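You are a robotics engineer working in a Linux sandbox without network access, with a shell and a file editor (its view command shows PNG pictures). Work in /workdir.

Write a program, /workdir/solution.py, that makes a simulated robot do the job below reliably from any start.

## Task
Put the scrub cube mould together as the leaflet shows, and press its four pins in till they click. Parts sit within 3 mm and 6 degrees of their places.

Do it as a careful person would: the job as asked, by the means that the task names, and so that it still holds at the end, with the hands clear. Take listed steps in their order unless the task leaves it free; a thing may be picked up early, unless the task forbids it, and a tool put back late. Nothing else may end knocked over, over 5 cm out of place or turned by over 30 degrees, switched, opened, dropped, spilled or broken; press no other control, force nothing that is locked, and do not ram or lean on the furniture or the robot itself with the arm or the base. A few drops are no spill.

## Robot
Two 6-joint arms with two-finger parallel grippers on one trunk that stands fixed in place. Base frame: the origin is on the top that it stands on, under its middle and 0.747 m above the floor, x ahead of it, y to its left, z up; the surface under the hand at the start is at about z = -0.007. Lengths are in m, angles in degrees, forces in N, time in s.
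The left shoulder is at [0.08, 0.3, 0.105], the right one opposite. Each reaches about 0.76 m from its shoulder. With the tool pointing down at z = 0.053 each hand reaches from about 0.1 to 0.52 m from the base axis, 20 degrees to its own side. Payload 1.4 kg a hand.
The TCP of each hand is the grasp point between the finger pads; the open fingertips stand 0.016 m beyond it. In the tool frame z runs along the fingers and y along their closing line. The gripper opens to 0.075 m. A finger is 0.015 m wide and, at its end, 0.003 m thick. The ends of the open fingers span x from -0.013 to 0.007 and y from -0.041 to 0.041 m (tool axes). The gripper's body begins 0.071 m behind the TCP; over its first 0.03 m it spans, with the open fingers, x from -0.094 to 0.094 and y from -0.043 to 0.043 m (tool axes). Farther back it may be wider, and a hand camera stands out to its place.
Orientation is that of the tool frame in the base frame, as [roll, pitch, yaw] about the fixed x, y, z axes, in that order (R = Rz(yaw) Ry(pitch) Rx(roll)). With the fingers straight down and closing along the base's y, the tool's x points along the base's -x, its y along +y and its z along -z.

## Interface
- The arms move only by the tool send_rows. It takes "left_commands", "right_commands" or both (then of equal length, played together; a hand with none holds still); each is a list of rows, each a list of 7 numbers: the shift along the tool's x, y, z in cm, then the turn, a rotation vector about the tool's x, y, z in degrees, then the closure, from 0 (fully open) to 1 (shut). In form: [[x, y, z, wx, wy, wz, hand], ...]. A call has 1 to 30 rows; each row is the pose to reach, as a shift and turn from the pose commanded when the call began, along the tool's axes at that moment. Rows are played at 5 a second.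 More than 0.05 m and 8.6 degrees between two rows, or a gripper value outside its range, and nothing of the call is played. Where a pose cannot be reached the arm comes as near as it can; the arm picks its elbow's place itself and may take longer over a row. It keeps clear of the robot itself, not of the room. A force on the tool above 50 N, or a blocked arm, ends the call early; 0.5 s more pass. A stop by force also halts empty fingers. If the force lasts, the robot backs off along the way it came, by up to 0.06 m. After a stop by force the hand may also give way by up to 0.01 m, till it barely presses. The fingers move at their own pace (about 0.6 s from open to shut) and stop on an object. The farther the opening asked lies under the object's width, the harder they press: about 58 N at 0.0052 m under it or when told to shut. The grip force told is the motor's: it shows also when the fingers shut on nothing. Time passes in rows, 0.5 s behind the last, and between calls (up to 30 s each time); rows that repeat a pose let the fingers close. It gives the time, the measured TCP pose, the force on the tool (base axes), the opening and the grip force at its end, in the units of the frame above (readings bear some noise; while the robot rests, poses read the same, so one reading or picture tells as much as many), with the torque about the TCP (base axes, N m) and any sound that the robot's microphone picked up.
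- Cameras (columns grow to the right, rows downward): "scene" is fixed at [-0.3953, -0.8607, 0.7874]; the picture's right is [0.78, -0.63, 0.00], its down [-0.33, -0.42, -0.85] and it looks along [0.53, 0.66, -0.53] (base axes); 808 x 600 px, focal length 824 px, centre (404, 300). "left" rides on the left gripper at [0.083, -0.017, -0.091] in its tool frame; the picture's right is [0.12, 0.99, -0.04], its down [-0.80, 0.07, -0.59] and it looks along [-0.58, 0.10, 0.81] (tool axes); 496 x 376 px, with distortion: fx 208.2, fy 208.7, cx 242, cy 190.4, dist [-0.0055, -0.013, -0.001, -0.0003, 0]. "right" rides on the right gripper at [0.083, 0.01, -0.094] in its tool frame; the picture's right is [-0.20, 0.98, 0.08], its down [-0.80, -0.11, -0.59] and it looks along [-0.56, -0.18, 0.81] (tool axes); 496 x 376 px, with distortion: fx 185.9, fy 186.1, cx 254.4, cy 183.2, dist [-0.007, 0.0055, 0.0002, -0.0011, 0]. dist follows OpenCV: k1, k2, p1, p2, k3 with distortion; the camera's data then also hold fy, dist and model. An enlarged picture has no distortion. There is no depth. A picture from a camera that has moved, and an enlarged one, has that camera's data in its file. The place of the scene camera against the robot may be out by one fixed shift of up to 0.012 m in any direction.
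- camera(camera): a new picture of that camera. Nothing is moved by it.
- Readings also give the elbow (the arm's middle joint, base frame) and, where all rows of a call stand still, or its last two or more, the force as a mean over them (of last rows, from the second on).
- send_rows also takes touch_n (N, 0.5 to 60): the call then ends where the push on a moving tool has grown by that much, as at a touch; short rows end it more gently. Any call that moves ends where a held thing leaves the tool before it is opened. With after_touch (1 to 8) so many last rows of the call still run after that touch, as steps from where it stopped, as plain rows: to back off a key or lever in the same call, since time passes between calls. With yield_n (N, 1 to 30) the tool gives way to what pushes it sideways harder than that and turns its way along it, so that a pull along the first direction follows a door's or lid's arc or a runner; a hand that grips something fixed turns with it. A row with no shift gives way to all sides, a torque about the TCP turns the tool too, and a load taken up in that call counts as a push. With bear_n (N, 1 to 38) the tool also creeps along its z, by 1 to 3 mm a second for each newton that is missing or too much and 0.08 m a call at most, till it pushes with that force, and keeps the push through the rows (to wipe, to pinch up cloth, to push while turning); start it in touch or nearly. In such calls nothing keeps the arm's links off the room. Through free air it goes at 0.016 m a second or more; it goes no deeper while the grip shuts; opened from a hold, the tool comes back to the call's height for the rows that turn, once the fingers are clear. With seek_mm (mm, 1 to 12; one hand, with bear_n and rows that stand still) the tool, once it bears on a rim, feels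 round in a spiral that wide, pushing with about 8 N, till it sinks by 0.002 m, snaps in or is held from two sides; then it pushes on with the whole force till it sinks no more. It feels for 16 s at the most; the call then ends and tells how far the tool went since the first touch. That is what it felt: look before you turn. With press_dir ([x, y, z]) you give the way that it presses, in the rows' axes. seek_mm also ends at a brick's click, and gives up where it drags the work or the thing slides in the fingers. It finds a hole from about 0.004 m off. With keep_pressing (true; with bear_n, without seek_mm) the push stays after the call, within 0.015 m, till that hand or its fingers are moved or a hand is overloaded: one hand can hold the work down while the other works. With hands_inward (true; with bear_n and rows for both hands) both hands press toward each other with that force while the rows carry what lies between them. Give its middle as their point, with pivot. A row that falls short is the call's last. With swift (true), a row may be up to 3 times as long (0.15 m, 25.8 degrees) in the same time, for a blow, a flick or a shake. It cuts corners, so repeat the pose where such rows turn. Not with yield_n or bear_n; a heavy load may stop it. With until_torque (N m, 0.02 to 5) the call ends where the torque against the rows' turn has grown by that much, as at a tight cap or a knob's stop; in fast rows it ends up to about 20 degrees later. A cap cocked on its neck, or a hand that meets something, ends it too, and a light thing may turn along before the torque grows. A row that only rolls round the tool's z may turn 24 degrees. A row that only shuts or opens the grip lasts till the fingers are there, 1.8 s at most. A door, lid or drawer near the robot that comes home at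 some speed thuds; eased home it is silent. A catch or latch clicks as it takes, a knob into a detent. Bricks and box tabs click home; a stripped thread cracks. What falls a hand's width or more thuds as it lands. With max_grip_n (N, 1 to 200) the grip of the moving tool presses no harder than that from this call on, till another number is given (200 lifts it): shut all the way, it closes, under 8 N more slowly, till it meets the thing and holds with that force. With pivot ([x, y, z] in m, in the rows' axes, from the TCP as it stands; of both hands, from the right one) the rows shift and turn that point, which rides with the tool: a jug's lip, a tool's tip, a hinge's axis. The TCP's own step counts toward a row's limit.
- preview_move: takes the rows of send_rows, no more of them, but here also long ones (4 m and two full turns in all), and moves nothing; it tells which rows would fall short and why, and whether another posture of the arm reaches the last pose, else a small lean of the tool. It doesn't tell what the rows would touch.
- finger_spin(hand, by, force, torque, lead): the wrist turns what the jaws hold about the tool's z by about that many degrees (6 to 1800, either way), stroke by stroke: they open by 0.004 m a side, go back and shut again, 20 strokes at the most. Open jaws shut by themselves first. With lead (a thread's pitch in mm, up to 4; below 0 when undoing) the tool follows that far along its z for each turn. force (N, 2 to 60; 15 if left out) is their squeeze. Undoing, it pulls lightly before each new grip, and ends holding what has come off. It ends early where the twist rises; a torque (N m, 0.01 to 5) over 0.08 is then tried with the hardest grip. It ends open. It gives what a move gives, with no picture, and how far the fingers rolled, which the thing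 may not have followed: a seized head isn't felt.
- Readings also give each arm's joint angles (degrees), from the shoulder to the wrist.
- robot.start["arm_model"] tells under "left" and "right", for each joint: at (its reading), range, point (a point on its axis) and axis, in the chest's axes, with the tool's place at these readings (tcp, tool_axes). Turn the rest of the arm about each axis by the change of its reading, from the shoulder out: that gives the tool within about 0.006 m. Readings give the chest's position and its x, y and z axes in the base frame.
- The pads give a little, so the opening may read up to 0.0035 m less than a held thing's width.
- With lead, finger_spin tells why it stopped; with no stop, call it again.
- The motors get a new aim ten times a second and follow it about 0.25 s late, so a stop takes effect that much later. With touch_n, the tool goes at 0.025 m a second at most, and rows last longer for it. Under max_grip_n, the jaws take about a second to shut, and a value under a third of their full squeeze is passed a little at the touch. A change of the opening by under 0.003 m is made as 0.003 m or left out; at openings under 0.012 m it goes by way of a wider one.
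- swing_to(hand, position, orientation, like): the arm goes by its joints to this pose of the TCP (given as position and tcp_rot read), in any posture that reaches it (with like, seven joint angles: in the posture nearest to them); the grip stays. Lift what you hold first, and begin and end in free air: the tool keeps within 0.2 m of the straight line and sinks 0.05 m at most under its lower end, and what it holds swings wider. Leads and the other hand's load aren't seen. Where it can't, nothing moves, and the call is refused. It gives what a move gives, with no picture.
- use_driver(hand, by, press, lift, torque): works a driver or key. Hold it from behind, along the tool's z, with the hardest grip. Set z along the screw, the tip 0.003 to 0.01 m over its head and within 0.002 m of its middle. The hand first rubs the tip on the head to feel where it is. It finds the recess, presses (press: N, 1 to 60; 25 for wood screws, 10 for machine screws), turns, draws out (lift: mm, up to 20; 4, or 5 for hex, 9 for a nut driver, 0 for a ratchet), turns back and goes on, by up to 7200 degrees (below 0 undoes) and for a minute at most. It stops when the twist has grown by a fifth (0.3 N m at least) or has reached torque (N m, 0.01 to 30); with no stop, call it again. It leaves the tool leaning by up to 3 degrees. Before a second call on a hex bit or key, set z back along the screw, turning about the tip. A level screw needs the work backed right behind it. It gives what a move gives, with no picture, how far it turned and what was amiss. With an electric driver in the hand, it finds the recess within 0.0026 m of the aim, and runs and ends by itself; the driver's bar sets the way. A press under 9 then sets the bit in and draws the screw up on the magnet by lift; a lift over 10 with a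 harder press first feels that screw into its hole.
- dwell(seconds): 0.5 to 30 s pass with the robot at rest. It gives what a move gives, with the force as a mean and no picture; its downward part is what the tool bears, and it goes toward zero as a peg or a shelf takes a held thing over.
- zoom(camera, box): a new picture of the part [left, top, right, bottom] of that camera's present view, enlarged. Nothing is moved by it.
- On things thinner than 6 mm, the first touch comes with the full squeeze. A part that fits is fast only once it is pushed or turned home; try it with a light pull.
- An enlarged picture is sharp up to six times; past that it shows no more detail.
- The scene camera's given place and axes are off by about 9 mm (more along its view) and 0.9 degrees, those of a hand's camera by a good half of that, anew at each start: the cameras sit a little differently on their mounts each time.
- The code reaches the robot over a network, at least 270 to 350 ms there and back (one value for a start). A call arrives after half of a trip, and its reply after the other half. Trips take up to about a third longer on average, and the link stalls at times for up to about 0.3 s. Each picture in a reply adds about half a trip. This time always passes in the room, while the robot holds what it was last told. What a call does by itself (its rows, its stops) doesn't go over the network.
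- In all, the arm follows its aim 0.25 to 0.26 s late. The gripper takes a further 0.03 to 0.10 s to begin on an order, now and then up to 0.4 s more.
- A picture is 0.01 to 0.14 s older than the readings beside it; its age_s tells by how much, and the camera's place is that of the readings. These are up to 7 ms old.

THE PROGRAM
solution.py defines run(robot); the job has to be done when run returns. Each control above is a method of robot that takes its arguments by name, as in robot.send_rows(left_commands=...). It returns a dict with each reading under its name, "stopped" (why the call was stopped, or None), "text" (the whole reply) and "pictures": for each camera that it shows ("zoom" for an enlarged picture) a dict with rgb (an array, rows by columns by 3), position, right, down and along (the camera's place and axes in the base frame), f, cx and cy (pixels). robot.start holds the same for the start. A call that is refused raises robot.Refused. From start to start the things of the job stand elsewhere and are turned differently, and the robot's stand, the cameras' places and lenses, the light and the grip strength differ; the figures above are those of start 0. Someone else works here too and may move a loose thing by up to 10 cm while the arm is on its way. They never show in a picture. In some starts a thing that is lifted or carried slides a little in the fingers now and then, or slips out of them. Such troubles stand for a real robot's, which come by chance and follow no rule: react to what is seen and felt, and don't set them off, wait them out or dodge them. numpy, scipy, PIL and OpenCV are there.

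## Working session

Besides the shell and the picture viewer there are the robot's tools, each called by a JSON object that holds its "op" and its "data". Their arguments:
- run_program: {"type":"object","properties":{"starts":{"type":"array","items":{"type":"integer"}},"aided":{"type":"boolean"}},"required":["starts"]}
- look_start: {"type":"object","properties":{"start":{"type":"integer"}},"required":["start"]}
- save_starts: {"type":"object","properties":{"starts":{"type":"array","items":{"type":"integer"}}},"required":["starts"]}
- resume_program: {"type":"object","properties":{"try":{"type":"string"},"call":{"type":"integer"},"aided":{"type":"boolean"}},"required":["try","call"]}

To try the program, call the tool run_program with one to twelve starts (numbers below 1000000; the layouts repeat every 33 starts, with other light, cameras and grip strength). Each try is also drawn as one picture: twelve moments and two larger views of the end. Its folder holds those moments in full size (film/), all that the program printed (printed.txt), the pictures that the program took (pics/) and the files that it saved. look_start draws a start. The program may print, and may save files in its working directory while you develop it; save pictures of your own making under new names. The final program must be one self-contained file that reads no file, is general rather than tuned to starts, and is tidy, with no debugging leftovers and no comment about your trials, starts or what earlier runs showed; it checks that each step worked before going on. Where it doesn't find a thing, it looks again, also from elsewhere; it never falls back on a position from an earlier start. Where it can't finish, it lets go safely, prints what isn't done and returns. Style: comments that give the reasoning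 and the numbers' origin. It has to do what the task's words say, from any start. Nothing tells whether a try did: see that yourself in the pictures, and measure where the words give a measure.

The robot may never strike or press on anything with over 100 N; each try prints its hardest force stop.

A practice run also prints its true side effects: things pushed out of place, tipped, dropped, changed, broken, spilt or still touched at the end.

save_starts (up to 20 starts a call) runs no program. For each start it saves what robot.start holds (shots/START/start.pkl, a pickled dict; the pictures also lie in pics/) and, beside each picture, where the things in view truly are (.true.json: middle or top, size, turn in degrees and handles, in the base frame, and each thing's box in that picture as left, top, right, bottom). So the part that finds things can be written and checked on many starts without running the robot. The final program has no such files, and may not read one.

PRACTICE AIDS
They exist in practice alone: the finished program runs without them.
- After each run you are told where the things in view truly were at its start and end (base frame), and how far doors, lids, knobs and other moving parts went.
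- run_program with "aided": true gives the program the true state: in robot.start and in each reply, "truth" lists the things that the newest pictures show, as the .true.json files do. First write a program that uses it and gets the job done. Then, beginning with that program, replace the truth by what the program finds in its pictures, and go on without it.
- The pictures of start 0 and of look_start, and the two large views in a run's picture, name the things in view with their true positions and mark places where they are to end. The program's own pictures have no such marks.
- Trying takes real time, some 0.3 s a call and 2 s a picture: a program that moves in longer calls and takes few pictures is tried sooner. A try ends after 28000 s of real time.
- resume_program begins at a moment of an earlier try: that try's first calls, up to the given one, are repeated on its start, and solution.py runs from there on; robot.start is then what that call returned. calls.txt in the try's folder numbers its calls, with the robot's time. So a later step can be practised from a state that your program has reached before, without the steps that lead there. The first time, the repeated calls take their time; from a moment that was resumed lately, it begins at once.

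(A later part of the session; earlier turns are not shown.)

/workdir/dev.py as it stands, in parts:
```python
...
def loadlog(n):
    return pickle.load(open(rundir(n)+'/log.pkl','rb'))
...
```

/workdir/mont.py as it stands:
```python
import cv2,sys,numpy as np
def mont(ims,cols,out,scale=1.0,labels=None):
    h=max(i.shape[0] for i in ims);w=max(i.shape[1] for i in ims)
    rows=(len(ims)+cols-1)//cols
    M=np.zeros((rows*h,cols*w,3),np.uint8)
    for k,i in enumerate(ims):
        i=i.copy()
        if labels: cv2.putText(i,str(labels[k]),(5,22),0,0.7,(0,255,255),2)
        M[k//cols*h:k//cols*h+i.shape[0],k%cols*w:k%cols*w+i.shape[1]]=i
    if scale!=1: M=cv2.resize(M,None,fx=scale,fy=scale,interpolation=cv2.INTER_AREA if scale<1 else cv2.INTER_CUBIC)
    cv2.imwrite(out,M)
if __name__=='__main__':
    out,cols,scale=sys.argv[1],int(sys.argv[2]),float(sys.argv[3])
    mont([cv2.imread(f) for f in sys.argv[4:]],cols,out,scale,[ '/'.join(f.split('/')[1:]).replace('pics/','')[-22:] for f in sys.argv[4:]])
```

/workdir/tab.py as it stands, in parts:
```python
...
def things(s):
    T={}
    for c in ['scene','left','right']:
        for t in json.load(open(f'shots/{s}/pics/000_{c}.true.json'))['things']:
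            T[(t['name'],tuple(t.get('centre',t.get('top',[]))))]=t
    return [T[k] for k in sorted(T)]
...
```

```bash
cd /workdir && cat src/i_hands.py src/j_job.py src/z_log.py
```

```text
# ---------------------------------------------------------------- handling

HOVER = 0.004  # the gap at which a hand or its load is steered over the place where it is to go down
# Where a part is tried in turn when it doesn't go in: mm along the pads, mm across them, degrees of yaw. The camera
# tells least of a pin's tip along the pads, and of a plate's far end, which the fingers hide.
PIN_TRIES = [(0, 0, 0), (0, 0, 0), (2.5, 0, 0), (-2.5, 0, 0), (5, 0, 0), (-5, 0, 0)]
PLATE_TRIES = [(0, 0, 0), (0, 0, 0), (0, 0, 0.4), (0, 0, -0.4), (0, 0.8, 0), (0, -0.8, 0), (1.2, 0, 0), (-1.2, 0, 0)]
IN_PADS = (1, 0, 1, 0, 1, 0)  # the shifts and the turn that a part is free to make between the pads


def steer(arm, measure, tolerance, points=((0, 0, FINGERTIP),), rounds=5):
    """Bring the tool to the goal that measure gives each time anew, till these points of it are near enough."""
    for _ in range(rounds):
        goal = measure()
        misses = apply(arm.pose, points) - apply(goal, points)
        dbg("   steer", misses.ravel() / MM)
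        if norm(misses[:, :2]).max() < tolerance and np.abs(misses[:, Z]).max() < 2.5 * MM:
            return
        (arm.slide if norm(misses).max() > 0.007 else arm.nudge)(goal)
        tolerance *= 1.15


class Hands(Bench):
    def refit(self, arm, part, reach):
        """The pose of a loose part as the hand's camera now sees it."""
        pin = part.shape.name == "pin"
        picture = arm.look(apply(part.pose, 1.3 * part.shape.points) if pin else None)
        if pin:
            attitude = frame(part.pose[:3, :3])
            place, share = fit([picture], [Part(part.shape, attitude)], frame(origin=part.pose[:3, 3]), (4, 4, 2, 2, 2, 6), reach,
                               self.others(part))
            pose = place @ attitude
        else:
            pose, share = fit_standing(picture, part.shape, part.pose, self.others(part))
        dbg("refit", gap(part.pose, pose) / np.repeat([MM, DEG], 3), "%.2f" % share)
        if share < 0.5:
            raise Setback(f"the {part.shape.name} isn't where it was")
        return pose

    def pick(self, move):
        arm, part, shape = move.arm, move.part, move.part.shape
        tool = part.pose @ move.grip
        over = shift(z=apply(part.pose, shape.points)[:, Z].max() - apply(tool, (0, 0, FINGERTIP))[Z] + 2 * HOVER)
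        self.travel(arm, arm.joints_for(shift(z=LIFT) @ tool), opening=move.width + GAPE)
        part.pose[:] = self.refit(arm, part, 7)
        arm.slide(over @ part.pose @ move.grip)
        part.pose[:] = self.refit(arm, part, 2)
        tool = part.pose @ move.grip
        steer(arm, lambda: over @ tool, 1.2 * MM)
        arm.sink(arm.pose[Z, 3] - tool[Z, 3])
        if norm(gap(arm.pose, tool)[:3]) > 7 * MM:
            raise Setback(f"the fingers have met something beside the {shape.name}")
        steer(arm, lambda: tool, 1.5 * MM, rounds=2)
        arm.set_opening(0.0)
        dbg("gripped", arm.width / MM, gap(tool, arm.pose) / np.repeat([MM, DEG], 3))
        if abs(arm.width + MM - move.width) > 1.5 * MM + 0.05 * move.width:
            arm.set_opening(move.width + GAPE)
            raise Setback(f"the fingers haven't closed on the {shape.name} as they should")
        self.forget(part)
        arm.held, arm.hold = shape, motion(twist(inv(arm.pose) @ tool) * IN_PADS) @ inv(move.grip)
        arm.slide(shift(z=LIFT) @ tool, 0.008)

    def let_go(self, arm):
        arm.slide(arm.pose)
        arm.set_opening(min(arm.width + GAPE, FULL_OPENING))
        arm.held = None
        self.withdraw(arm)

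    def withdraw(self, arm):
        """Raise the hand as far as it goes straight up, by LIFT at most."""
        poses = shift(z=np.linspace(0, LIFT, 11)) @ arm.pose
        arm.slide(poses[max(0, np.cumprod(arm.slack(arm.joints_for(poses)) > 0).sum() - 1)], 0.008)

    def see_held(self, arm, picture, reach):
        """The pose in the tool of the held part, which may have slid and turned in the plane of the pads."""
        shape = arm.held
        if arm.width < shape.thickness / 2:
            raise Setback(f"the {shape.name} has slipped out of the fingers")
        if shape.name == "pin":
            picture, reach = arm.look(apply(arm.pose @ arm.hold, 1.3 * shape.points)), 2
        slips, best = sorted(grid((0, -4, 4, -8, 8), (0, -4, 4, 8, 12), (0, -8, 8, -16, 16)).T, key=norm), (None, 0)
        for x, z, angle in slips:
            guess = arm.pose @ shift(x * MM, 0, z * MM) @ turn(Y, angle * DEG)
            best = max(best, fit([picture], [Part(shape, arm.hold)], guess, (3, 0.3, 3, 0.2, 4, 0.3), reach, self.mould()),
                       key=lambda result: result[1])
            if best[1] > 0.68:
                break
        slip = twist(inv(arm.pose) @ best[0]) if best[1] > 0.45 else None
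        dbg("held", None if slip is None else slip / np.repeat([MM, DEG], 3), "%.2f" % best[1])
        if slip is None:
            raise Setback(f"the {shape.name} can't be made out between the fingers")
        seen, arm.hold = motion(slip) @ arm.hold, motion(slip * IN_PADS) @ arm.hold
        return seen

    def see_mould(self, picture, reach, load=()):
        base, share = fit([picture], self.built, self.base, (4, 4, 3, 0.5, 0.5, 1.5), reach, load)
        dbg("mould", twist(inv(self.base) @ base) / np.repeat([MM, DEG], 3), "%.2f" % share)
        if share < 0.55:
            raise Setback("the mould isn't where it was")
        self.base = base

    def place(self, arm, seat):
        """Set the held part into this seat of the mould."""
        shape = arm.held
        if shape.name == "pin":
            ends, depth = np.array([(0, 0, PIN_TIP * self.unit)]), (-HEAD_HALF - PIN_TIP - PIN_PROUD) * self.unit
        else:
            ends = np.array([(-shape.half_length, 0, 0), (shape.half_length, 0, 0)])
            depth = (GROOVE_DEPTH if PLATES[shape.name][4] else PLATES[shape.name][3]) * self.unit

        def seated(reach=2):
            """The tool's pose with the part in its seat. Both are seen from one place, so the camera's errors drop out."""
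            picture = arm.look()
            hold = self.see_held(arm, picture, reach)
            self.see_mould(picture, reach, [Part(shape, arm.pose @ hold)])
            return self.base @ seat @ inv(hold)

        self.travel(arm, arm.joints_for(shift(z=LIFT) @ self.base @ seat @ inv(arm.hold)))
        goal = seated(6)
        across = unit(goal[:3, Y] * (1, 1, 0))
        for along, aside, yaw in PIN_TRIES if shape.name == "pin" else PLATE_TRIES:
            over = np.r_[MM * (along * np.cross(across, (0, 0, 1)) + aside * across) + (0, 0, depth + HOVER), 0, 0, yaw * DEG]
            arm.slide(shift(z=2 * MM) @ nudged(goal, over))
            steer(arm, lambda: nudged(seated(), over), 0.75 * MM, apply(arm.hold, ends))
            arm.sink(depth + HOVER + 0.007)
            goal = seated(3)
            heights = (apply(arm.pose @ arm.hold, ends) - apply(goal @ arm.hold, ends))[:, Z]
            dbg("   at", (apply(inv(goal @ arm.hold) @ arm.pose @ arm.hold, ends) - ends).ravel() / MM, arm.force)
            if heights.max() < 6 * self.unit:
                self.built.append(Part(shape, seat))
                self.let_go(arm)
                arm.look()
                return
            arm.slide(shift(z=depth + HOVER - heights.min()) @ arm.pose)
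        raise Setback(f"the {shape.name} doesn't go in")

    def lay_down(self, arm, pose):
        """Lay the held pin on the tray."""
        goal = pose @ inv(arm.hold)
        self.travel(arm, arm.joints_for(shift(z=LIFT) @ goal))
        goal = pose @ inv(self.see_held(arm, None, 6))
        arm.slide(shift(z=2 * HOVER) @ goal)
        arm.sink(arm.pose[Z, 3] - goal[Z, 3] + 0.005)
        dbg("laid", gap(goal, arm.pose)[:3] / MM, arm.force)
        self.loose.append(Part(arm.held, unspun(pose)))
        self.let_go(arm)

    def press(self, pin):
        """Push a pin that stands in its hole home with the shut fingertips."""
        top = shift(z=HEAD_HALF * self.unit + HOVER) @ pointing_down(0) @ shift(PINCH[X, 3], 0, -FINGERTIP)
        touch = Grips(top[None], np.zeros(1), -GAPE)
        (best,), (pose,), arm = max(((*easiest(arm, pin.shape, [self.base @ pin.pose], touch, self.boxes(arm)), arm) for arm in self.arms),
                                    key=lambda choice: choice[0][0] - norm(choice[1][0, :3, 3] - choice[2].shoulder[:3, 3]))
        if best == -np.inf:
            raise Setback("no hand reaches the pin's top")
        tool = inv(self.base) @ pose @ top
        self.travel(arm, arm.joints_for(shift(z=LIFT) @ self.base @ tool), opening=0.0)

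        def measure(reach=2):
            self.see_mould(arm.look(), reach)
            return shift(z=HOVER) @ self.base @ tool

        arm.slide(measure(6))
        steer(arm, measure, 1.0 * MM)
        arm.look(apply(self.base @ pin.pose, 1.3 * pin.shape.points))
        arm.sink(2 * HOVER)
        joints, clicked = arm.joints_for(arm.command), False
        for force in range(3, 46, 3):
            arm.push(joints, (force - 1.5, force))
            clicked = "click" in arm.reply["text"]
            dbg("push", force, gap(self.base @ tool, arm.pose) / np.repeat([MM, DEG], 3), arm.force, [l for l in arm.reply["text"].split("\n") if not l.startswith(("left", "right", "chest", "time"))])
            if clicked:
                break
        arm.push(joints, np.linspace(force, 0, 6))
        arm.slide(shift(z=HOVER) @ self.base @ tool)
        measure()
        arm.look(apply(self.base @ pin.pose, 1.3 * pin.shape.points))
        self.withdraw(arm)
        pin.pose[Z, 3] -= PIN_PROUD * self.unit
        self.clicked.append(pin)
        if not clicked:
            raise Setback("the pin hasn't clicked")


# ---------------------------------------------------------------- the job

class Job(Hands):
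    def __init__(self, robot):
        super().__init__(robot)
        self.clicked = []  # the pins that are home
        self.known = set()  # the kinds of parts that have been looked for since the last setback

    def open_seats(self, name):
        """Where the leaflet has parts of this kind that are still missing, in the base's frame."""
        if name == "pin":
            seats = shift(*(grid((-1, 1), (-1, 1)).T * HOLE * self.unit).T, (EAR[2] + HEAD_HALF + PIN_PROUD) * self.unit)
        elif PLATES[name][4]:
            seats = [shift(0, y * self.unit, -GROOVE_DEPTH * self.unit) for y, width in GROOVES if 0 < width - PLATES[name][2] < 2]
        else:
            seats = [shift(x=x * self.unit) @ turn(Z, 90 * DEG) for x, width in UP_NOTCHES if 0 < width - PLATES[name][2] < 2]
        taken = [part.pose for part in self.built if part.shape.name == name]
        return [seat for seat in seats if all(norm(seat[:2, 3] - pose[:2, 3]) > 0.01 for pose in taken)]

    def moves(self, parts, goals, grips):
        """For each goal, the best way to bring one of the parts there with one of these grips."""
        shape, moves = parts[0].shape, [[] for _ in goals]
        for arm in self.arms:
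            picks = [easiest(arm, shape, [part.pose], grips, self.boxes(arm, part)) for part in parts]
            for goal, choices in zip(goals, moves):
                put, ends = easiest(arm, shape, [goal], grips, self.boxes(arm, parts[0] if len(parts) == 1 else None))
                for part, (take, starts) in zip(parts, picks):
                    k = np.argmax(grips.merits + take + put)
                    spin = inv(part.pose) @ starts[k]
                    choices.append(Move((grips.merits + take + put)[k], arm, part, spin @ grips.poses[k], grips.width, ends[k] @ inv(spin)))
        return [max(choices, key=lambda move: move.merit) for choices in moves]

    def better_lie(self, pins, seats):
        """The best move of a lying pin to a place on the tray from which it can be stood in one of the seats."""
        arm, shape = self.arms[0], pins[0].shape
        grips = grips_for(shape)
        merits = grips.merits + easiest(arm, shape, seats, grips, self.boxes(arm))[0]
        steep = np.isfinite(merits) & (grips.poses[:, Z, Z] > -0.72)
        grips = Grips(grips.poses[steep], merits[steep], grips.width)
        x, y, yaw = grid((-80, 0, 80), (-45, -18, 24, 67), np.arange(0, 360, 15) * DEG)
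        lies = self.tray[0].pose @ shift(x * self.unit, y * self.unit, TRAY[2] * self.unit + shape.thickness / 2) @ turn(Z, yaw) @ turn(Y, 90 * DEG)
        moves = []
        for pin in pins:
            boxes = self.boxes(arm, pin)
            tools = lies[:, None, None] @ turn(Z, np.array([[0], [math.pi]])) @ grips.poses
            then = (ease(arm, tools, grips.width + GAPE, boxes) + grips.merits).max((1, 2), initial=-np.inf)
            axis = apply(lies, np.outer(np.linspace(PIN_TIP, 16, 6), (0, 0, self.unit)))
            for pose, low, high in boxes:
                if apply(pose, high)[Z] > self.table + 0.012:
                    local = apply(inv(pose), axis)
                    then[norm(local - np.clip(local, low, high)).min(1) < 0.016] = -np.inf
            best = np.argsort(-then)[:6]
            for carry in side_grips(shape):
                moves += [move._replace(merit=move.merit + merit) for move, merit in zip(self.moves([pin], lies[best], carry), then[best])]
        return max(moves, key=lambda move: move.merit)

    def add(self, name):
        """Bring one more part of this kind to the mould, or a step nearer to it."""
        seats = [self.base @ seat for seat in self.open_seats(name)]
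        for arm in self.arms:
            if arm.held is not None:
                (best,), (goal,) = easiest(arm, arm.held, seats, Grips(inv(arm.hold)[None], np.zeros(1), arm.width), self.boxes(arm))
                if best == -np.inf:
                    raise Setback(f"the {name} can't be set in as it is held")
                self.place(arm, inv(self.base) @ goal)
                return
        if name not in self.known or not self.loose_parts(name):
            self.take_stock(name)
        parts = self.loose_parts(name)
        if not parts:
            raise Setback(f"no {name} is to be seen")
        # The seat that is hardest to serve gets the first choice of the parts.
        moves = [move for move in self.moves(parts, seats, grips_for(self.shapes[name])) if move.merit > -np.inf]
        if moves:
            move = min(moves, key=lambda move: move.merit)
            dbg("MOVE", name, move.arm.hand, "%.1f" % move.merit, move.part.pose[:3, 3] / MM, "lean", round(math.acos(min(1, -move.grip[Z, Z])) / DEG), (inv(self.base) @ move.goal)[:3, 3] / MM)
            seat = inv(self.base) @ move.goal
            self.pick(move)
            self.place(move.arm, seat)
            return
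        move = self.better_lie(parts, seats) if name == "pin" else None
        if move is None or move.merit == -np.inf:
            raise Setback(f"no arm can carry a {name} to its place")
        dbg("RELAY", move.arm.hand, "%.1f" % move.merit, move.part.pose[:3, 3] / MM, move.width / MM, move.goal[:3, 3] / MM, move.goal[:3, Z])
        self.pick(move)
        self.lay_down(move.arm, move.goal)

    def take_stock(self, name):
        """Look for the missing parts of this kind and of the kind that shares its tray."""
        if name == "pin":
            self.survey_pins(len(self.open_seats(name)))
            self.known.add(name)
            return
        kinds = [kind for kind in PLATES if PLATES[kind][4] == PLATES[name][4]]
        self.survey({kind: len(self.open_seats(kind)) for kind in kinds})
        self.place_tray()
        self.known.update(kinds)

    def recover(self):
        """After a setback: raise the hands, see what they hold, and trust no place before it has been seen again."""
        self.known = set()
        for arm in self.arms:
            arm.set_opening(arm.opening)
            if arm.held is not None and arm.width < arm.held.thickness / 2:
                arm.held = None
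            if arm.pose[Z, 3] < self.table + TALLEST + FINGERTIP:
                self.withdraw(arm)
        self.find_mould()

    def next_step(self):
        """What the leaflet has next, as a function and its argument; None when the mould is finished."""
        for part in self.built:
            if part.shape.name == "pin" and not any(part is pin for pin in self.clicked):
                return self.press, part
        return next(((self.add, name) for name in [*PLATES, "pin"] if self.open_seats(name)), None)

    def work(self):
        self.set_up()
        setbacks = 0
        while step := self.next_step():
            try:
                if setbacks:
                    self.recover()
                save_state(self)
                step[0](step[1])
                setbacks = 0
            except Setback as setback:
                dbg("SETBACK", setback)
                setbacks += 1
                if setbacks > 2:
                    raise


def run(robot):
    job = Job(robot)
    try:
        job.work()
        job.find_mould()
        print("done")
    except Setback as setback:
        print("not done:", setback)


import pickle as _pickle, time as _time
class _Logged:
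    def __init__(self, robot):
        self._r = robot; self.start = robot.start; self.Refused = robot.Refused
        self.log = [('start', {}, self._strip(robot.start))]
        self.notes = []
    def _strip(self, r):
        o = dict(r)
        o['pictures'] = {k: {a: (b if a != 'rgb' else cv2.imencode('.jpg', b[:, :, ::-1], [cv2.IMWRITE_JPEG_QUALITY, 93, cv2.IMWRITE_JPEG_SAMPLING_FACTOR, cv2.IMWRITE_JPEG_SAMPLING_FACTOR_444])[1].tobytes()) for a, b in v.items()} for k, v in r.get('pictures', {}).items()}
        return o
    def __getattr__(self, name):
        f = getattr(self._r, name)
        def g(**kw):
            try:
                r = f(**kw)
            except Exception as e:
                self.log.append((name, kw, {'refused': str(e)})); raise
            self.log.append((name, kw, self._strip(r)))
            return r
        return g
_run = run
_L = None
def dbg(*a):
    print('[%d]' % (len(_L.log) - 1), *a)
def dbg_index():
    return len(_L.log) - 1
def keep(name, **kw):
    import copy
    _L.notes.append((len(_L.log) - 1, name, copy.deepcopy(kw)))
def run(robot):
    global _L
    np.set_printoptions(precision=2, suppress=True, linewidth=200)
    L = _L = _Logged(robot); t0 = _time.time(); c0 = _time.process_time()
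    try:
        _run(L)
    except BaseException:
        import traceback; print('CRASH', traceback.format_exc())
    finally:
        _pickle.dump((L.log, L.notes), open('log.pkl', 'wb'))
        print('wall %.0f cpu %.0f calls %d' % (_time.time() - t0, _time.process_time() - c0, len(L.log)))
        print(' ' * 3000)
def save_state(job):
    keep("state", job={k: ([(p.shape.name, p.pose) for p in v] if k in ("built", "loose", "tray", "clicked") else v) for k, v in job.__dict__.items() if k not in ("arms", "shapes")},
         arms=[{k: (v.name if k == "held" and v else v) for k, v in a.__dict__.items() if k not in ("robot", "lens", "reply")} for a in job.arms])
```

```bash
cd /workdir && cat sub.py sumr.sh pr.sh mkresume.py exp/e8.py exp/fake.py; ls runs | tail -20
```

```text
def sub(p,a,b):
    import glob
    p=glob.glob('src/%s_*.py'%p)[0] if len(p)==1 else p
    s=open(p).read(); assert s.count(a)==1,(p,a,s.count(a)); open(p,'w').write(s.replace(a,b))
def between(p,a,b,new):
    """replace from a up to (not including) b; b=None: to the end"""
    import glob
    p=glob.glob('src/%s_*.py'%p)[0] if len(p)==1 else p
    s=open(p).read(); assert s.count(a)==1,(p,a,s.count(a)); i=s.index(a); j=len(s) if b is None else s.index(b,i); open(p,'w').write(s[:i]+new+s[j:])
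#!/bin/bash
for d in $(ls -d runs/$1_* | sort -V); do echo "== $d"; grep -E "SETBACK|STOP|Error|done|^wall |no base" $d/printed.txt | cut -c1-${2:-170} | sed 's/ *$//'; done
#!/bin/bash
# pr.sh run from to [exclude regex]
cut -c1-190 runs/$1/printed.txt | sed 's/ *$//' | awk -F'[][]' -v a=$2 -v b=$3 '$2>=a && $2<=b' | grep -Ev "${4:-^$}" | sed -E 's/ +/ /g'
"""usage: mkresume.py rundir call -> prints python that defines restore(robot)"""
import sys,pickle,base64
from dev import *
log,notes=loadlog(sys.argv[1]); call=int(sys.argv[2])
st=[k for i,n,k in notes if n=='state' and i==call][-1]
start=st.get('start') or {k:v for k,v in log[0][2].items() if k!='truth'}
start=dict(start); start['pictures']={k:{a:b for a,b in v.items() if a!='rgb'} for k,v in start['pictures'].items()}
print('''

def restore(robot):
    import base64, pickle, types
    start, st = pickle.loads(base64.b64decode(%r))
    for v in start['pictures'].values(): v['rgb'] = np.zeros((376, 496, 3), np.uint8)
    job = Job(types.SimpleNamespace(start=start))
    sc = st['job']['unit'] / MM
    job.shapes = {"pin": pin_shape(sc), **{n: plate_shape(n, sc) for n in PLATES}}
    sh = dict(job.shapes, base=base_shape(sc), tray=tray_shape(sc))
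    for k, v in st['job'].items(): setattr(job, k, [Part(sh[n], p) for n, p in v] if k in ("built", "loose", "tray") else v)
    job.clicked = [q for q in job.built if any(np.allclose(q.pose, p) for n, p in st['job'].get('clicked', []))]
    for a, d in zip(job.arms, st['arms']):
        a.__dict__.update(d); a.robot = robot; a.held = sh.get(a.held)
    return job
''' % base64.b64encode(pickle.dumps((start,st))))


def run(robot):
    job = restore(robot)
    job.survey_pins(4)
    save_state(job)
    for _ in range(8):
        if not job.open_seats("pin"): break
        n = len(job.built)
        job.add("pin")
        save_state(job)
        if len(job.built) > n:
            try: job.press(job.built[-1])
            except Setback as e: dbg("SETBACK", e)
"""kinematic dry run: no pictures; perception is bypassed"""
import sys,time; sys.path.insert(0,'exp')
from p1 import *
from scipy.spatial.transform import Rotation as R
class Fake:
    class Refused(Exception): pass
    def __init__(s,start):
        s.start=start; s.state=dict(start); s.calls=0; s.rows=0; s.obj=0
        s.cmd={h:S.frame(R.from_euler('xyz',start[h+'_tcp_rot'],degrees=True).as_matrix(),start[h+'_position']) for h in('left','right')}
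    def reply(s):
        s.calls+=1
        for h,c in s.cmd.items(): s.state[h+'_position']=c[:3,3]; s.state[h+'_tcp_rot']=R.from_matrix(c[:3,:3]).as_euler('xyz',degrees=True)
        return dict(s.state,stopped=None,text='click')
    def swing_to(s,**k): return s.reply()
    def send_rows(s,**k):
        for h in s.cmd:
            if h+'_commands' in k:
                prev=np.eye(4); assert 1<=len(k[h+'_commands'])<=30
                for row in np.array(k[h+'_commands']):
                    m=S.motion(np.r_[row[:3]/100,row[3:6]*DEG]); t=S.twist(S.inv(prev)@m); prev=m; s.rows+=1
                    assert S.norm(t[:3])<.05 and S.norm(t[3:])<8.6*DEG and 0<=row[6]<=1,(t,row)
                    a=s.arms[h]; assert a.slack(a.joints_for(s.cmd[h]@m))>0,('limit',a.joints_for(s.cmd[h]@m)/DEG)
                s.cmd[h]=s.cmd[h]@m; s.state[h+'_gripper_width']=max((1-row[6])*.075,s.obj)
        return s.reply()
def dry(n,pins,plates=True):
    job,g=world(n,S.Job); rb=Fake(job.arms[0].robot.start); rb.arms={a.hand:a for a in job.arms}
    for a in job.arms: a.robot=rb; a.look=lambda *x:None
    job.refit=lambda arm,part,reach:part.pose.copy(); job.see_held=lambda arm,p,r:arm.hold; job.see_mould=lambda *a:None; job.known={*S.PLATES,'pin'}
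    pick=job.pick
    def pk(move): rb.obj=move.width; pick(move)
    job.pick=pk
    for name in S.PLATES:
        while job.open_seats(name):
            if plates: job.add(name)
            else: job.built.append(S.Part(job.shapes[name],job.open_seats(name)[0]))
    job.loose=[S.Part(job.shapes['pin'],p) for p in pins(job,g)]
    while job.loose:
        k=len(job.built); job.add('pin')
        if len(job.built)>k: rb.obj=0; job.press(job.built[-1])
    print(n,'calls',rb.calls,'rows',rb.rows)
def somepins(job,g):
    out=[]
    for t in g('locking pin'):
        p=S.shift(*t['centre'])@S.turn(2,t['yaw']*DEG)@S.turn(1,t['tilt']*DEG)@S.shift(z=9.85*job.unit); out.append(p)
    return out
if __name__=='__main__':
    S.dbg=lambda *a: print(*a) if a[0] in('MOVE','RELAY') else None
    np.set_printoptions(precision=1)
    for n in map(int,sys.argv[1:]):
        t0=time.time(); dry(n,somepins); print('%.0fs'%(time.time()-t0))
010_start5
011_start12
011_start5
012_start12
013_start12
013_start20
014_start0
014_start1
014_start2
014_start3
014_start4
014_start5
014_start6
014_start7
015_start0
015_start10
015_start11
015_start3
015_start8
015_start9
```

View /workdir/start0/pics/000_scene.png

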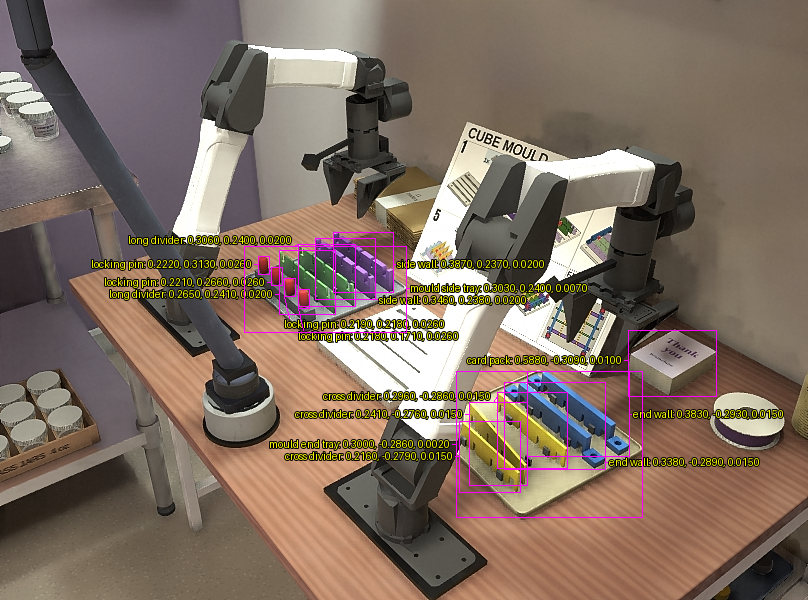

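```bash
cd /workdir && cat dev.py show.py tr.py exp/p1.py | head -120; ./sumr.sh 015; ls runs/015_start10
```

```text
import sys,json,pickle,glob,cv2,numpy as np
sys.path.insert(0,'src')
from mont import mont
np.set_printoptions(precision=4,suppress=True,linewidth=200)
def loadpic(path):
    d=json.load(open(path+'.json')); d={k:(np.array(v) if isinstance(v,list) else v) for k,v in d.items()}
    d['rgb']=cv2.imread(path+'.png')[:,:,::-1].copy(); return d
def rundir(n):
    return glob.glob('runs/%03d_*'%int(n))[0] if str(n).isdigit() else n
def loadlog(n):
    return pickle.load(open(rundir(n)+'/log.pkl','rb'))
def dec(p):
    p=dict(p); p['rgb']=cv2.imdecode(np.frombuffer(p['rgb'],np.uint8),1)[:,:,::-1].copy(); return p
def getpic(log,i):
    return dec(list(log[i][2]['pictures'].values())[0])
def loadsrc(*names):
    import types
    m=types.ModuleType('sol'); m.dbg=lambda *a:print(*a); m.notes=[]; m.keep=lambda n,**k:m.notes.append((0,n,k)); m.dbg_index=lambda:0
    for f in names or sorted(glob.glob('src/[a-y]_*.py')):
        exec(compile(open(f).read(),f,'exec'),m.__dict__)
    return m
def drawol(im,o,k=1):
    for uv,f in zip(o.uv,getattr(o,'found',np.ones(len(o.uv),bool))):
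        cv2.circle(im,tuple(np.int32(((uv+0.5)*k-0.5)*16)),10,(0,255,0) if f else (0,0,255),-1,cv2.LINE_AA,4)
def bgr(p,k=1):
    return cv2.resize(np.clip(p.rgb,0,255).astype(np.uint8)[:,:,::-1],None,fx=k,fy=k,interpolation=cv2.INTER_CUBIC)
class Replay:
    """a fake robot that hands out logged pictures"""
    def __init__(s,log):
        s.log=log; s.start=dict(log[0][2]); s.start['pictures']={k:dec(v) for k,v in s.start['pictures'].items()}
    def zoom(s,**k): return {'pictures':{'zoom':getpic(s.log,s.i)}}
    def look(s,arm,i):
        j=i
        while 'left_position' not in s.log[j][2]: j-=1
        arm.read(s.log[j][2]); s.i=i; p=arm.look(); p.index=i; return p
def truth(log,name,upto=None):
    for l in log[:upto][::-1] if upto else log:
        t=[t for t in l[2].get('truth',[]) if t['name']==name]
        if t: return t
def drawfit(im,note,k=1,index=None):
    for i,uv,found in note['uv']:
        if index is None or i==index:
            for p,f in zip(uv,found): cv2.circle(im,tuple(np.int32(((p+0.5)*k-0.5)*16)),10,(0,255,0) if f else (0,0,255),-1,cv2.LINE_AA,4)
def pics(S,log,notes):
    """index -> Picture as the program had it"""
    out={}
    for i,n,k in notes:
        if n=='pic':
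            p=S.Picture(getpic(log,i),k['gains']); p.pose=k['pose']; p.index=i; p.note=k
            if 'hidden' in k: p.hidden=np.unpackbits(k['hidden'])[:p.hidden.size].reshape(p.hidden.shape)
            else:
              for piece in S.gripper_pieces(k['width']): p.hide(S.apply(S.inv(k['mount']),piece),0.0015)
            out[i]=p
    return out
def alltruth(log):
    T={}
    for l in log:
        for t in l[2].get('truth',[]): T[t['name'],tuple(t['centre'])]=t
    return list(T.values())
"""show.py run i j k ... : logged pictures with the last fits drawn"""
import sys
from dev import *
S=loadsrc(); a=sys.argv[1:]; k=1.0; cols=3; raw=False
while a[0].startswith('-'):
    o=a.pop(0)
    if o=='-k': k=float(a.pop(0))
    if o=='-c': cols=int(a.pop(0))
    if o=='-r': raw=True
log,notes=loadlog('runs/'+a[0]); ims=[]
for i in map(int,a[1:]):
    im=cv2.resize(getpic(log,i)['rgb'][:,:,::-1].copy(),None,fx=k,fy=k,interpolation=cv2.INTER_CUBIC)
    fs=[n for j,m,n in notes if m=='fit' and any(u[0]==i for u in n['uv'])]
    for n in ([] if raw else fs[-2:] if len(fs)<=3 else fs[-1:]): drawfit(im,n,k,i)
    cv2.putText(im,str(i),(5,18),0,.6,(0,255,255),2); ims.append(im)
mont(ims,min(cols,len(ims)),'v/show.png',1)
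"""tr.py run [name] [from to]: changes of the true poses, by call"""
import sys
from dev import *
log,notes=loadlog('runs/'+sys.argv[1]); name=sys.argv[2] if len(sys.argv)>2 else ''
a,b=(int(sys.argv[3]),int(sys.argv[4])) if len(sys.argv)>4 else (0,9999)
seen=set()
for i,l in enumerate(log):
    for t in l[2].get('truth',[]):
        k=(t['name'],tuple(t['centre']),t['tilt'])
        if name in t['name'] and k not in seen:
            seen.add(k)
            if a<=i<=b: print(i,t['name'],t['centre'],'yaw',t['yaw'],'tilt',t['tilt'],t['foot_top_z'])
import sys,time; sys.path.insert(0,'.')
from dev import *
from tab import things
S=loadsrc(); DEG=S.DEG
class RB:
    def __init__(s,n): s.start=pickle.load(open(f'shots/{n}/start.pkl','rb'))
def world(n,cls=None):
    T=things(n); job=(cls or S.Bench)(RB(n))
    g=lambda k:[t for t in T if t['name']==k]
    tr=g('mould side tray')[0]; sc=g('side wall')[0]['size'][0]/.1968
    job.unit=sc/1000; job.table=tr['foot_top_z'][0]
    b=g('mould base'); xy,yaw=(b[0]['centre'][:2],b[0]['yaw']) if b else ((.305,tr['centre'][1]-.254),-92)
    job.base=S.shift(*xy,job.table+.018*sc)@S.turn(2,yaw*DEG)
    job.shapes={"pin":S.pin_shape(sc),**{k:S.plate_shape(k,sc) for k in S.PLATES}}
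    job.built=[S.Part(S.base_shape(sc),np.eye(4))]
    job.loose=[S.Part(job.shapes[k],S.shift(*t['centre'][:2],t['foot_top_z'][0])@S.turn(2,t['yaw']*DEG)) for k in S.PLATES for t in g(k)]
    job.tray=[S.Part(S.tray_shape(sc),S.shift(*tr['centre'][:2],job.table)@S.turn(2,tr['yaw']*DEG))]
    return job,g
def seats(job,name):
    if name=='pin': return list(S.shift(*(S.grid((-1,1),(-1,1)).T*S.HOLE*job.unit).T,(26+8)*job.unit))
    thick=S.PLATES[name][2]>5
    if S.PLATES[name][4]: return [S.shift(0,y*job.unit,-10*job.unit) for y,w in S.GROOVES if (w>8)==thick]
    return [S.shift(x=x*job.unit)@S.turn(2,90*DEG) for x,w in S.UP_NOTCHES if (w>8)==thick]
if __name__=='__main__':
  for n in map(int,sys.argv[1:]):
    job,g=world(n); out=[]; t0=time.time()
    for name in S.PLATES:
        ss=seats(job,name); sh=job.shapes[name]; G=S.grips_for(sh)
        while ss:
            per=[]
            picks={a.hand:[(S.easiest(a,sh,[p.pose],G,job.boxes(a,p))[0],p) for p in job.loose if p.shape is sh] for a in job.arms}
            for k,s in enumerate(ss):
                opts=[]
== runs/015_start0
[399] SETBACK the cross divider doesn't go in
[512] SETBACK the cross divider doesn't go in
[611] SETBACK the cross divider doesn't go in
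not done: the cross divider doesn't go in
wall 2056 cpu 50 calls 612
== runs/015_start3
[358] SETBACK no hand reaches the pin's top
AttributeError: 'Shape' object has no attribute 'half_length'
wall 1186 cpu 45 calls 363
== runs/015_start8
wall 111 cpu 5 calls 36
== runs/015_start9
[193] SETBACK the fingers haven't closed on the end wall as they should
[269] SETBACK the fingers have met something beside the cross divider
[285] SETBACK the cross divider isn't where it was
[300] SETBACK the cross divider isn't where it was
not done: the cross divider isn't where it was
wall 944 cpu 38 calls 301
== runs/015_start10
[365] SETBACK the pin hasn't clicked
AttributeError: 'Shape' object has no attribute 'half_length'
wall 1178 cpu 35 calls 370
== runs/015_start11
[424] SETBACK the pin hasn't clicked
AttributeError: 'Shape' object has no attribute 'half_length'
wall 1403 cpu 37 calls 432
calls.txt
film
film.png
log.pkl
pics
printed.txt
solution.py
```

```bash
cd /workdir && ./pr.sh 015_start10 318 370 | cut -c1-170; python3 - <<'E'
from dev import *
log,notes=loadlog('runs/015_start10')
for i,l in enumerate(log):
    if l[2].get('heard'): print(i,l[0],repr(l[2]['heard']))
print([k for k in log[350][2]])
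E
```

```text
[318] held [-0.69 -0.01 -0.57 0.22 0.22 0.01] 0.85
[318] mould [-1.83 -2.86 -2.21 0.24 -0.06 -0.24] 0.90
[321] held [-0.27 0.02 0.31 0.34 0.12 0.02] 0.87
[321] mould [ 0.81 0.2 0.86 0.02 -0.17 -0.1 ] 0.90
[321] steer [-1.08 1.83 -0.44]
[324] held [-0.06 0.03 0.07 0.34 0.04 0.02] 0.85
[324] mould [ 0.27 -0.48 -0.01 -0.09 0.07 0.01] 0.90
[324] steer [-1.02 1.29 -0.26]
[327] held [ 0.03 0.03 -0.04 0.33 0.04 0.01] 0.89
[327] mould [-0.35 0.25 -0.21 0.05 -0.04 0.01] 0.89
[327] steer [ 0.02 -0.38 1.25]
[330] held [ 0.53 -0.07 -0.65 0.13 -0.42 -0.01] 0.91
[330] mould [ 0.86 0.5 -0.52 -0.1 0.02 -0.08] 0.90
[330] at [ 0.06 -0.05 4.26] [ 2.5 -0.6 4.4]
[337] mould [-1.09 0.2 1.34 0.35 0.28 0.08] 0.84
[339] mould [1.16 0.36 0.42 0.08 0.01 0.02] 0.88
[339] steer [-0.61 1.66 -1.7 ]
[341] mould [-0.09 -0.06 0.03 0. -0.01 -0. ] 0.88
[341] steer [-0.81 1.44 -1.63]
[343] mould [ 0.1 -0.8 -0.13 -0.19 0.03 0.01] 0.87
[343] steer [ 0.81 -0.18 1.35]
[346] push 3 [ 1.77 -1.64 1.43 -0.42 -0.35 -0.07] [ 3.3 -4.2 5.3] []
[347] push 6 [ 0.06 -0.08 -1.51 -0.13 0.15 0.04] [ 1.1 -1.9 5.4] []
[348] push 9 [-0.61 -0.48 -2.94 0.08 0.38 -0.15] [ 2.5 -2.9 7.6] []
[349] push 12 [-0.92 0.01 -4.38 0.2 0.56 -0.05] [-1.1 0.8 10.9] []
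[350] push 15 [-1.42 0.1 -5.94 0.18 0.79 -0.24] [-0.4 1. 12.4] []
[351] push 18 [-1.43 0.87 -8.01 0.52 1.2 -0.03] [ 1.1 -0.5 15.3] []
[352] push 21 [ -1.82 0.96 -11.14 0.74 1.43 -0.03] [-1.6 2.7 15.2] ['heard: snap']
[353] push 24 [ -1.45 1.34 -11.66 0.59 1.48 -0.02] [-1. 1.3 18.7] []
[354] push 27 [ -3.77 0.46 -13.66 0.82 1.7 -0.12] [ 3. -3.1 23.8] []
[355] push 30 [ -3.49 1.03 -15.39 0.98 2.02 -0.11] [-0.5 0.5 22.9] []
[356] push 33 [ -3.87 1.02 -18.49 1.28 2.3 -0.12] [ 2.3 -1.8 25.8] []
[357] push 36 [ -4.65 0.53 -19. 1.14 2.34 -0.21] [ 2.8 -1.4 28.7] []
[358] push 39 [ -4.07 0.72 -19.78 1.18 2.48 -0.21] [ 3. -1.7 32.2] []
[359] push 42 [ -5.13 -0.36 -20.79 1.05 2.51 -0.3 ] [-1.9 3.5 32.1] []
[360] push 45 [ -4.37 0.51 -21.19 0.99 2.6 -0.2 ] [ 1.7 -2.1 35.8] []
[363] mould [-0.57 0.53 0.26 0.01 0.06 0.06] 0.89
[365] SETBACK the pin hasn't clicked
352 send_rows 'snap'
['stopped', 'text', 'time_s', 'left_position', 'left_tcp_rot', 'left_force', 'left_wrist_torque', 'left_gripper_width', 'left_grip_force', 'left_joint angles', 'left_elbow', 'right_position', 'right_tcp_rot', 'right_force', 'right_wrist_torque', 'right_gripper_width', 'right_grip_force', 'right_joint angles', 'right_elbow', "left joints allow a turn about the tool's z of", 'chest position', 'chest axes', 'truth', 'pictures']
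```

```bash
cd /workdir && ls shots | sort -n | tr '\n' ' '; cat tab.py | head -20; python3 - <<'E'
import sys,glob,os
from tab import things
import numpy as np
for n in sorted(map(int,os.listdir('shots'))):
    T=things(n); tr=[t for t in T if t['name']=='mould side tray'][0]
    c,s=np.cos(np.radians(tr['yaw'])),np.sin(np.radians(tr['yaw']))
    o=[]
    for t in T:
        if t['name']=='locking pin':
            d=np.array(t['centre'])-tr['centre']; 
            o.append('(%4d,%4d,z%2d t%3d y%4d)'%((c*d[0]+s*d[1])*1000,(-s*d[0]+c*d[1])*1000,(t['centre'][2]-tr['foot_top_z'][0])*1000,t['tilt'],t['yaw']) if t['tilt']>12 else 'R')
    print(n,'ty %.2f'%tr['centre'][1],' '.join(o))
E
```

```text
0 1 2 3 4 5 6 7 8 9 10 11 12 13 14 15 16 17 18 19 20 21 22 23 24 25 26 27 28 29 30 31 32 33 34 35 36 37 38 39 import json,sys,pickle
def things(s):
    T={}
    for c in ['scene','left','right']:
        for t in json.load(open(f'shots/{s}/pics/000_{c}.true.json'))['things']:
            T[(t['name'],tuple(t.get('centre',t.get('top',[]))))]=t
    return [T[k] for k in sorted(T)]
if __name__=='__main__':
  for s in map(int,sys.argv[1:]):
    d=pickle.load(open(f'shots/{s}/start.pkl','rb'))
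    print('---',s,d['pictures']['scene']['position'],d['pictures']['scene']['f'])
    for t in things(s):
        print('  ',t['name'],t['centre'],t['size'],t['yaw'],t['tilt'],t['foot_top_z'],{k:v for k,v in t.items() if k not in('name','centre','size','yaw','tilt','foot_top_z','box')} or '')
0 ty 0.24 R R R R
1 ty 0.27 (  16,-126,z 8 t 90 y-175) ( -48,-100,z16 t 82 y -53) R
2 ty 0.31 R (-207, -88,z10 t 90 y -90) (  24, -66,z15 t 90 y 171) (-225,   3,z10 t 90 y -92)
3 ty 0.27 (  30,-131,z14 t102 y-168) R (-137, -70,z 9 t 90 y  97) (-136, -33,z13 t 99 y 161)
4 ty 0.33 R R ( -24, -64,z13 t 90 y 175) (-131, -66,z12 t 98 y  42)
5 ty 0.35 (   1,-168,z 9 t 90 y -28) R (-154, -91,z 9 t 90 y  85) ( -47, -65,z15 t 90 y  76)
6 ty 0.24 (  15,-120,z12 t101 y-131) (-114,-106,z12 t102 y 119) R (   2, -60,z13 t 90 y   8)
7 ty 0.43 (-110, -91,z19 t 90 y  28) R R (-130, -44,z 8 t 90 y  97)
8 ty 0.37 (   5,-172,z 9 t 90 y  -8) R R
9 ty 0.38 (  30,-137,z 9 t 90 y 174) R R
10 ty 0.38 (  17,-106,z17 t 91 y   0) R R
11 ty 0.33 ( -91,-117,z19 t 90 y -89) R R R
12 ty 0.23 ( -70,-138,z 9 t 90 y 172) R R (-127, -37,z13 t100 y  26)
13 ty 0.25 (  13,-131,z 8 t 90 y-100) (-127, -83,z 8 t 90 y  90) R (-124, -29,z 8 t 90 y  16)
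14 ty 0.46 (  23,-136,z10 t 90 y 174) ( -63,-129,z15 t102 y -40) R (-103, -72,z15 t 90 y -93)
15 ty 0.30 (  12,-135,z 9 t 90 y 171) R R
16 ty 0.31 R R R (  11, -56,z13 t 90 y  67)
17 ty 0.29 R R R (-153,  24,z 9 t 90 y  86)
18 ty 0.29 (  14,-139,z12 t 69 y-174) (-105,-106,z13 t 91 y -84) R (-123, -64,z13 t102 y 136)
19 ty 0.26 R R (-101, -72,z15 t 84 y -89) (-124, -22,z 9 t 90 y-165)
20 ty 0.29 ( -20,-110,z18 t 85 y   9) R R (-101, -64,z15 t 92 y -95)
21 ty 0.22 ( -25,-144,z 8 t 90 y-125) R R (-137, -65,z 8 t 90 y-172)
22 ty 0.24 ( -76,-143,z 9 t 90 y 170) R R
23 ty 0.32 (   2,-143,z 9 t 90 y 121) (-116,-128,z 9 t 90 y 165) R
24 ty 0.47 ( -23,-166,z 9 t 90 y -33) R R ( -16, -63,z15 t 90 y  -5)
25 ty 0.28 (  -3,-135,z 8 t 90 y-151) R R (-120, -35,z13 t102 y 122)
26 ty 0.45 (  11,-166,z 9 t 90 y 148) R R R
27 ty 0.28 (   9,-153,z 9 t 90 y-180) ( -71,-113,z18 t 92 y   8) R R
28 ty 0.27 R R ( -99, -79,z15 t 95 y -95) (  27, -56,z13 t 90 y 175)
29 ty 0.37 R (  22, -64,z13 t 90 y  75) ( -58, -54,z13 t 90 y  69)
30 ty 0.48 (  -7,-141,z 9 t 90 y 136) R R (-164, -61,z 9 t 90 y -93)
31 ty 0.24 ( -14,-123,z12 t100 y-109) (-171,-107,z 9 t 90 y  87) R (-143, -51,z 9 t 90 y  85)
32 ty 0.35 ( -15,-118,z13 t102 y-179) R (-104, -80,z19 t106 y-112) (-120, -12,z12 t 99 y  54)
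33 ty 0.24 R R R
34 ty 0.27 (   2,-174,z 8 t 90 y 162) (-130,-115,z 8 t 90 y -73) ( -48,-100,z16 t 82 y -53) R
35 ty 0.31 R (-137, -86,z 9 t 90 y  93) (  24, -66,z15 t 90 y 172) (-168,   5,z10 t 90 y -95)
36 ty 0.27 (  30,-132,z14 t102 y-179) R (-139, -31,z13 t 98 y 171)
37 ty 0.33 R R ( -24, -60,z13 t 90 y 165) (-176, -39,z 9 t 90 y  52)
38 ty 0.35 (   0,-158,z 9 t 90 y 156) R (-145, -93,z 9 t 90 y  78) ( -47, -65,z15 t 90 y  76)
39 ty 0.24 (-113,-107,z12 t102 y 130) (  14,-117,z12 t102 y-165) R (   2, -62,z13 t 90 y-172)
```

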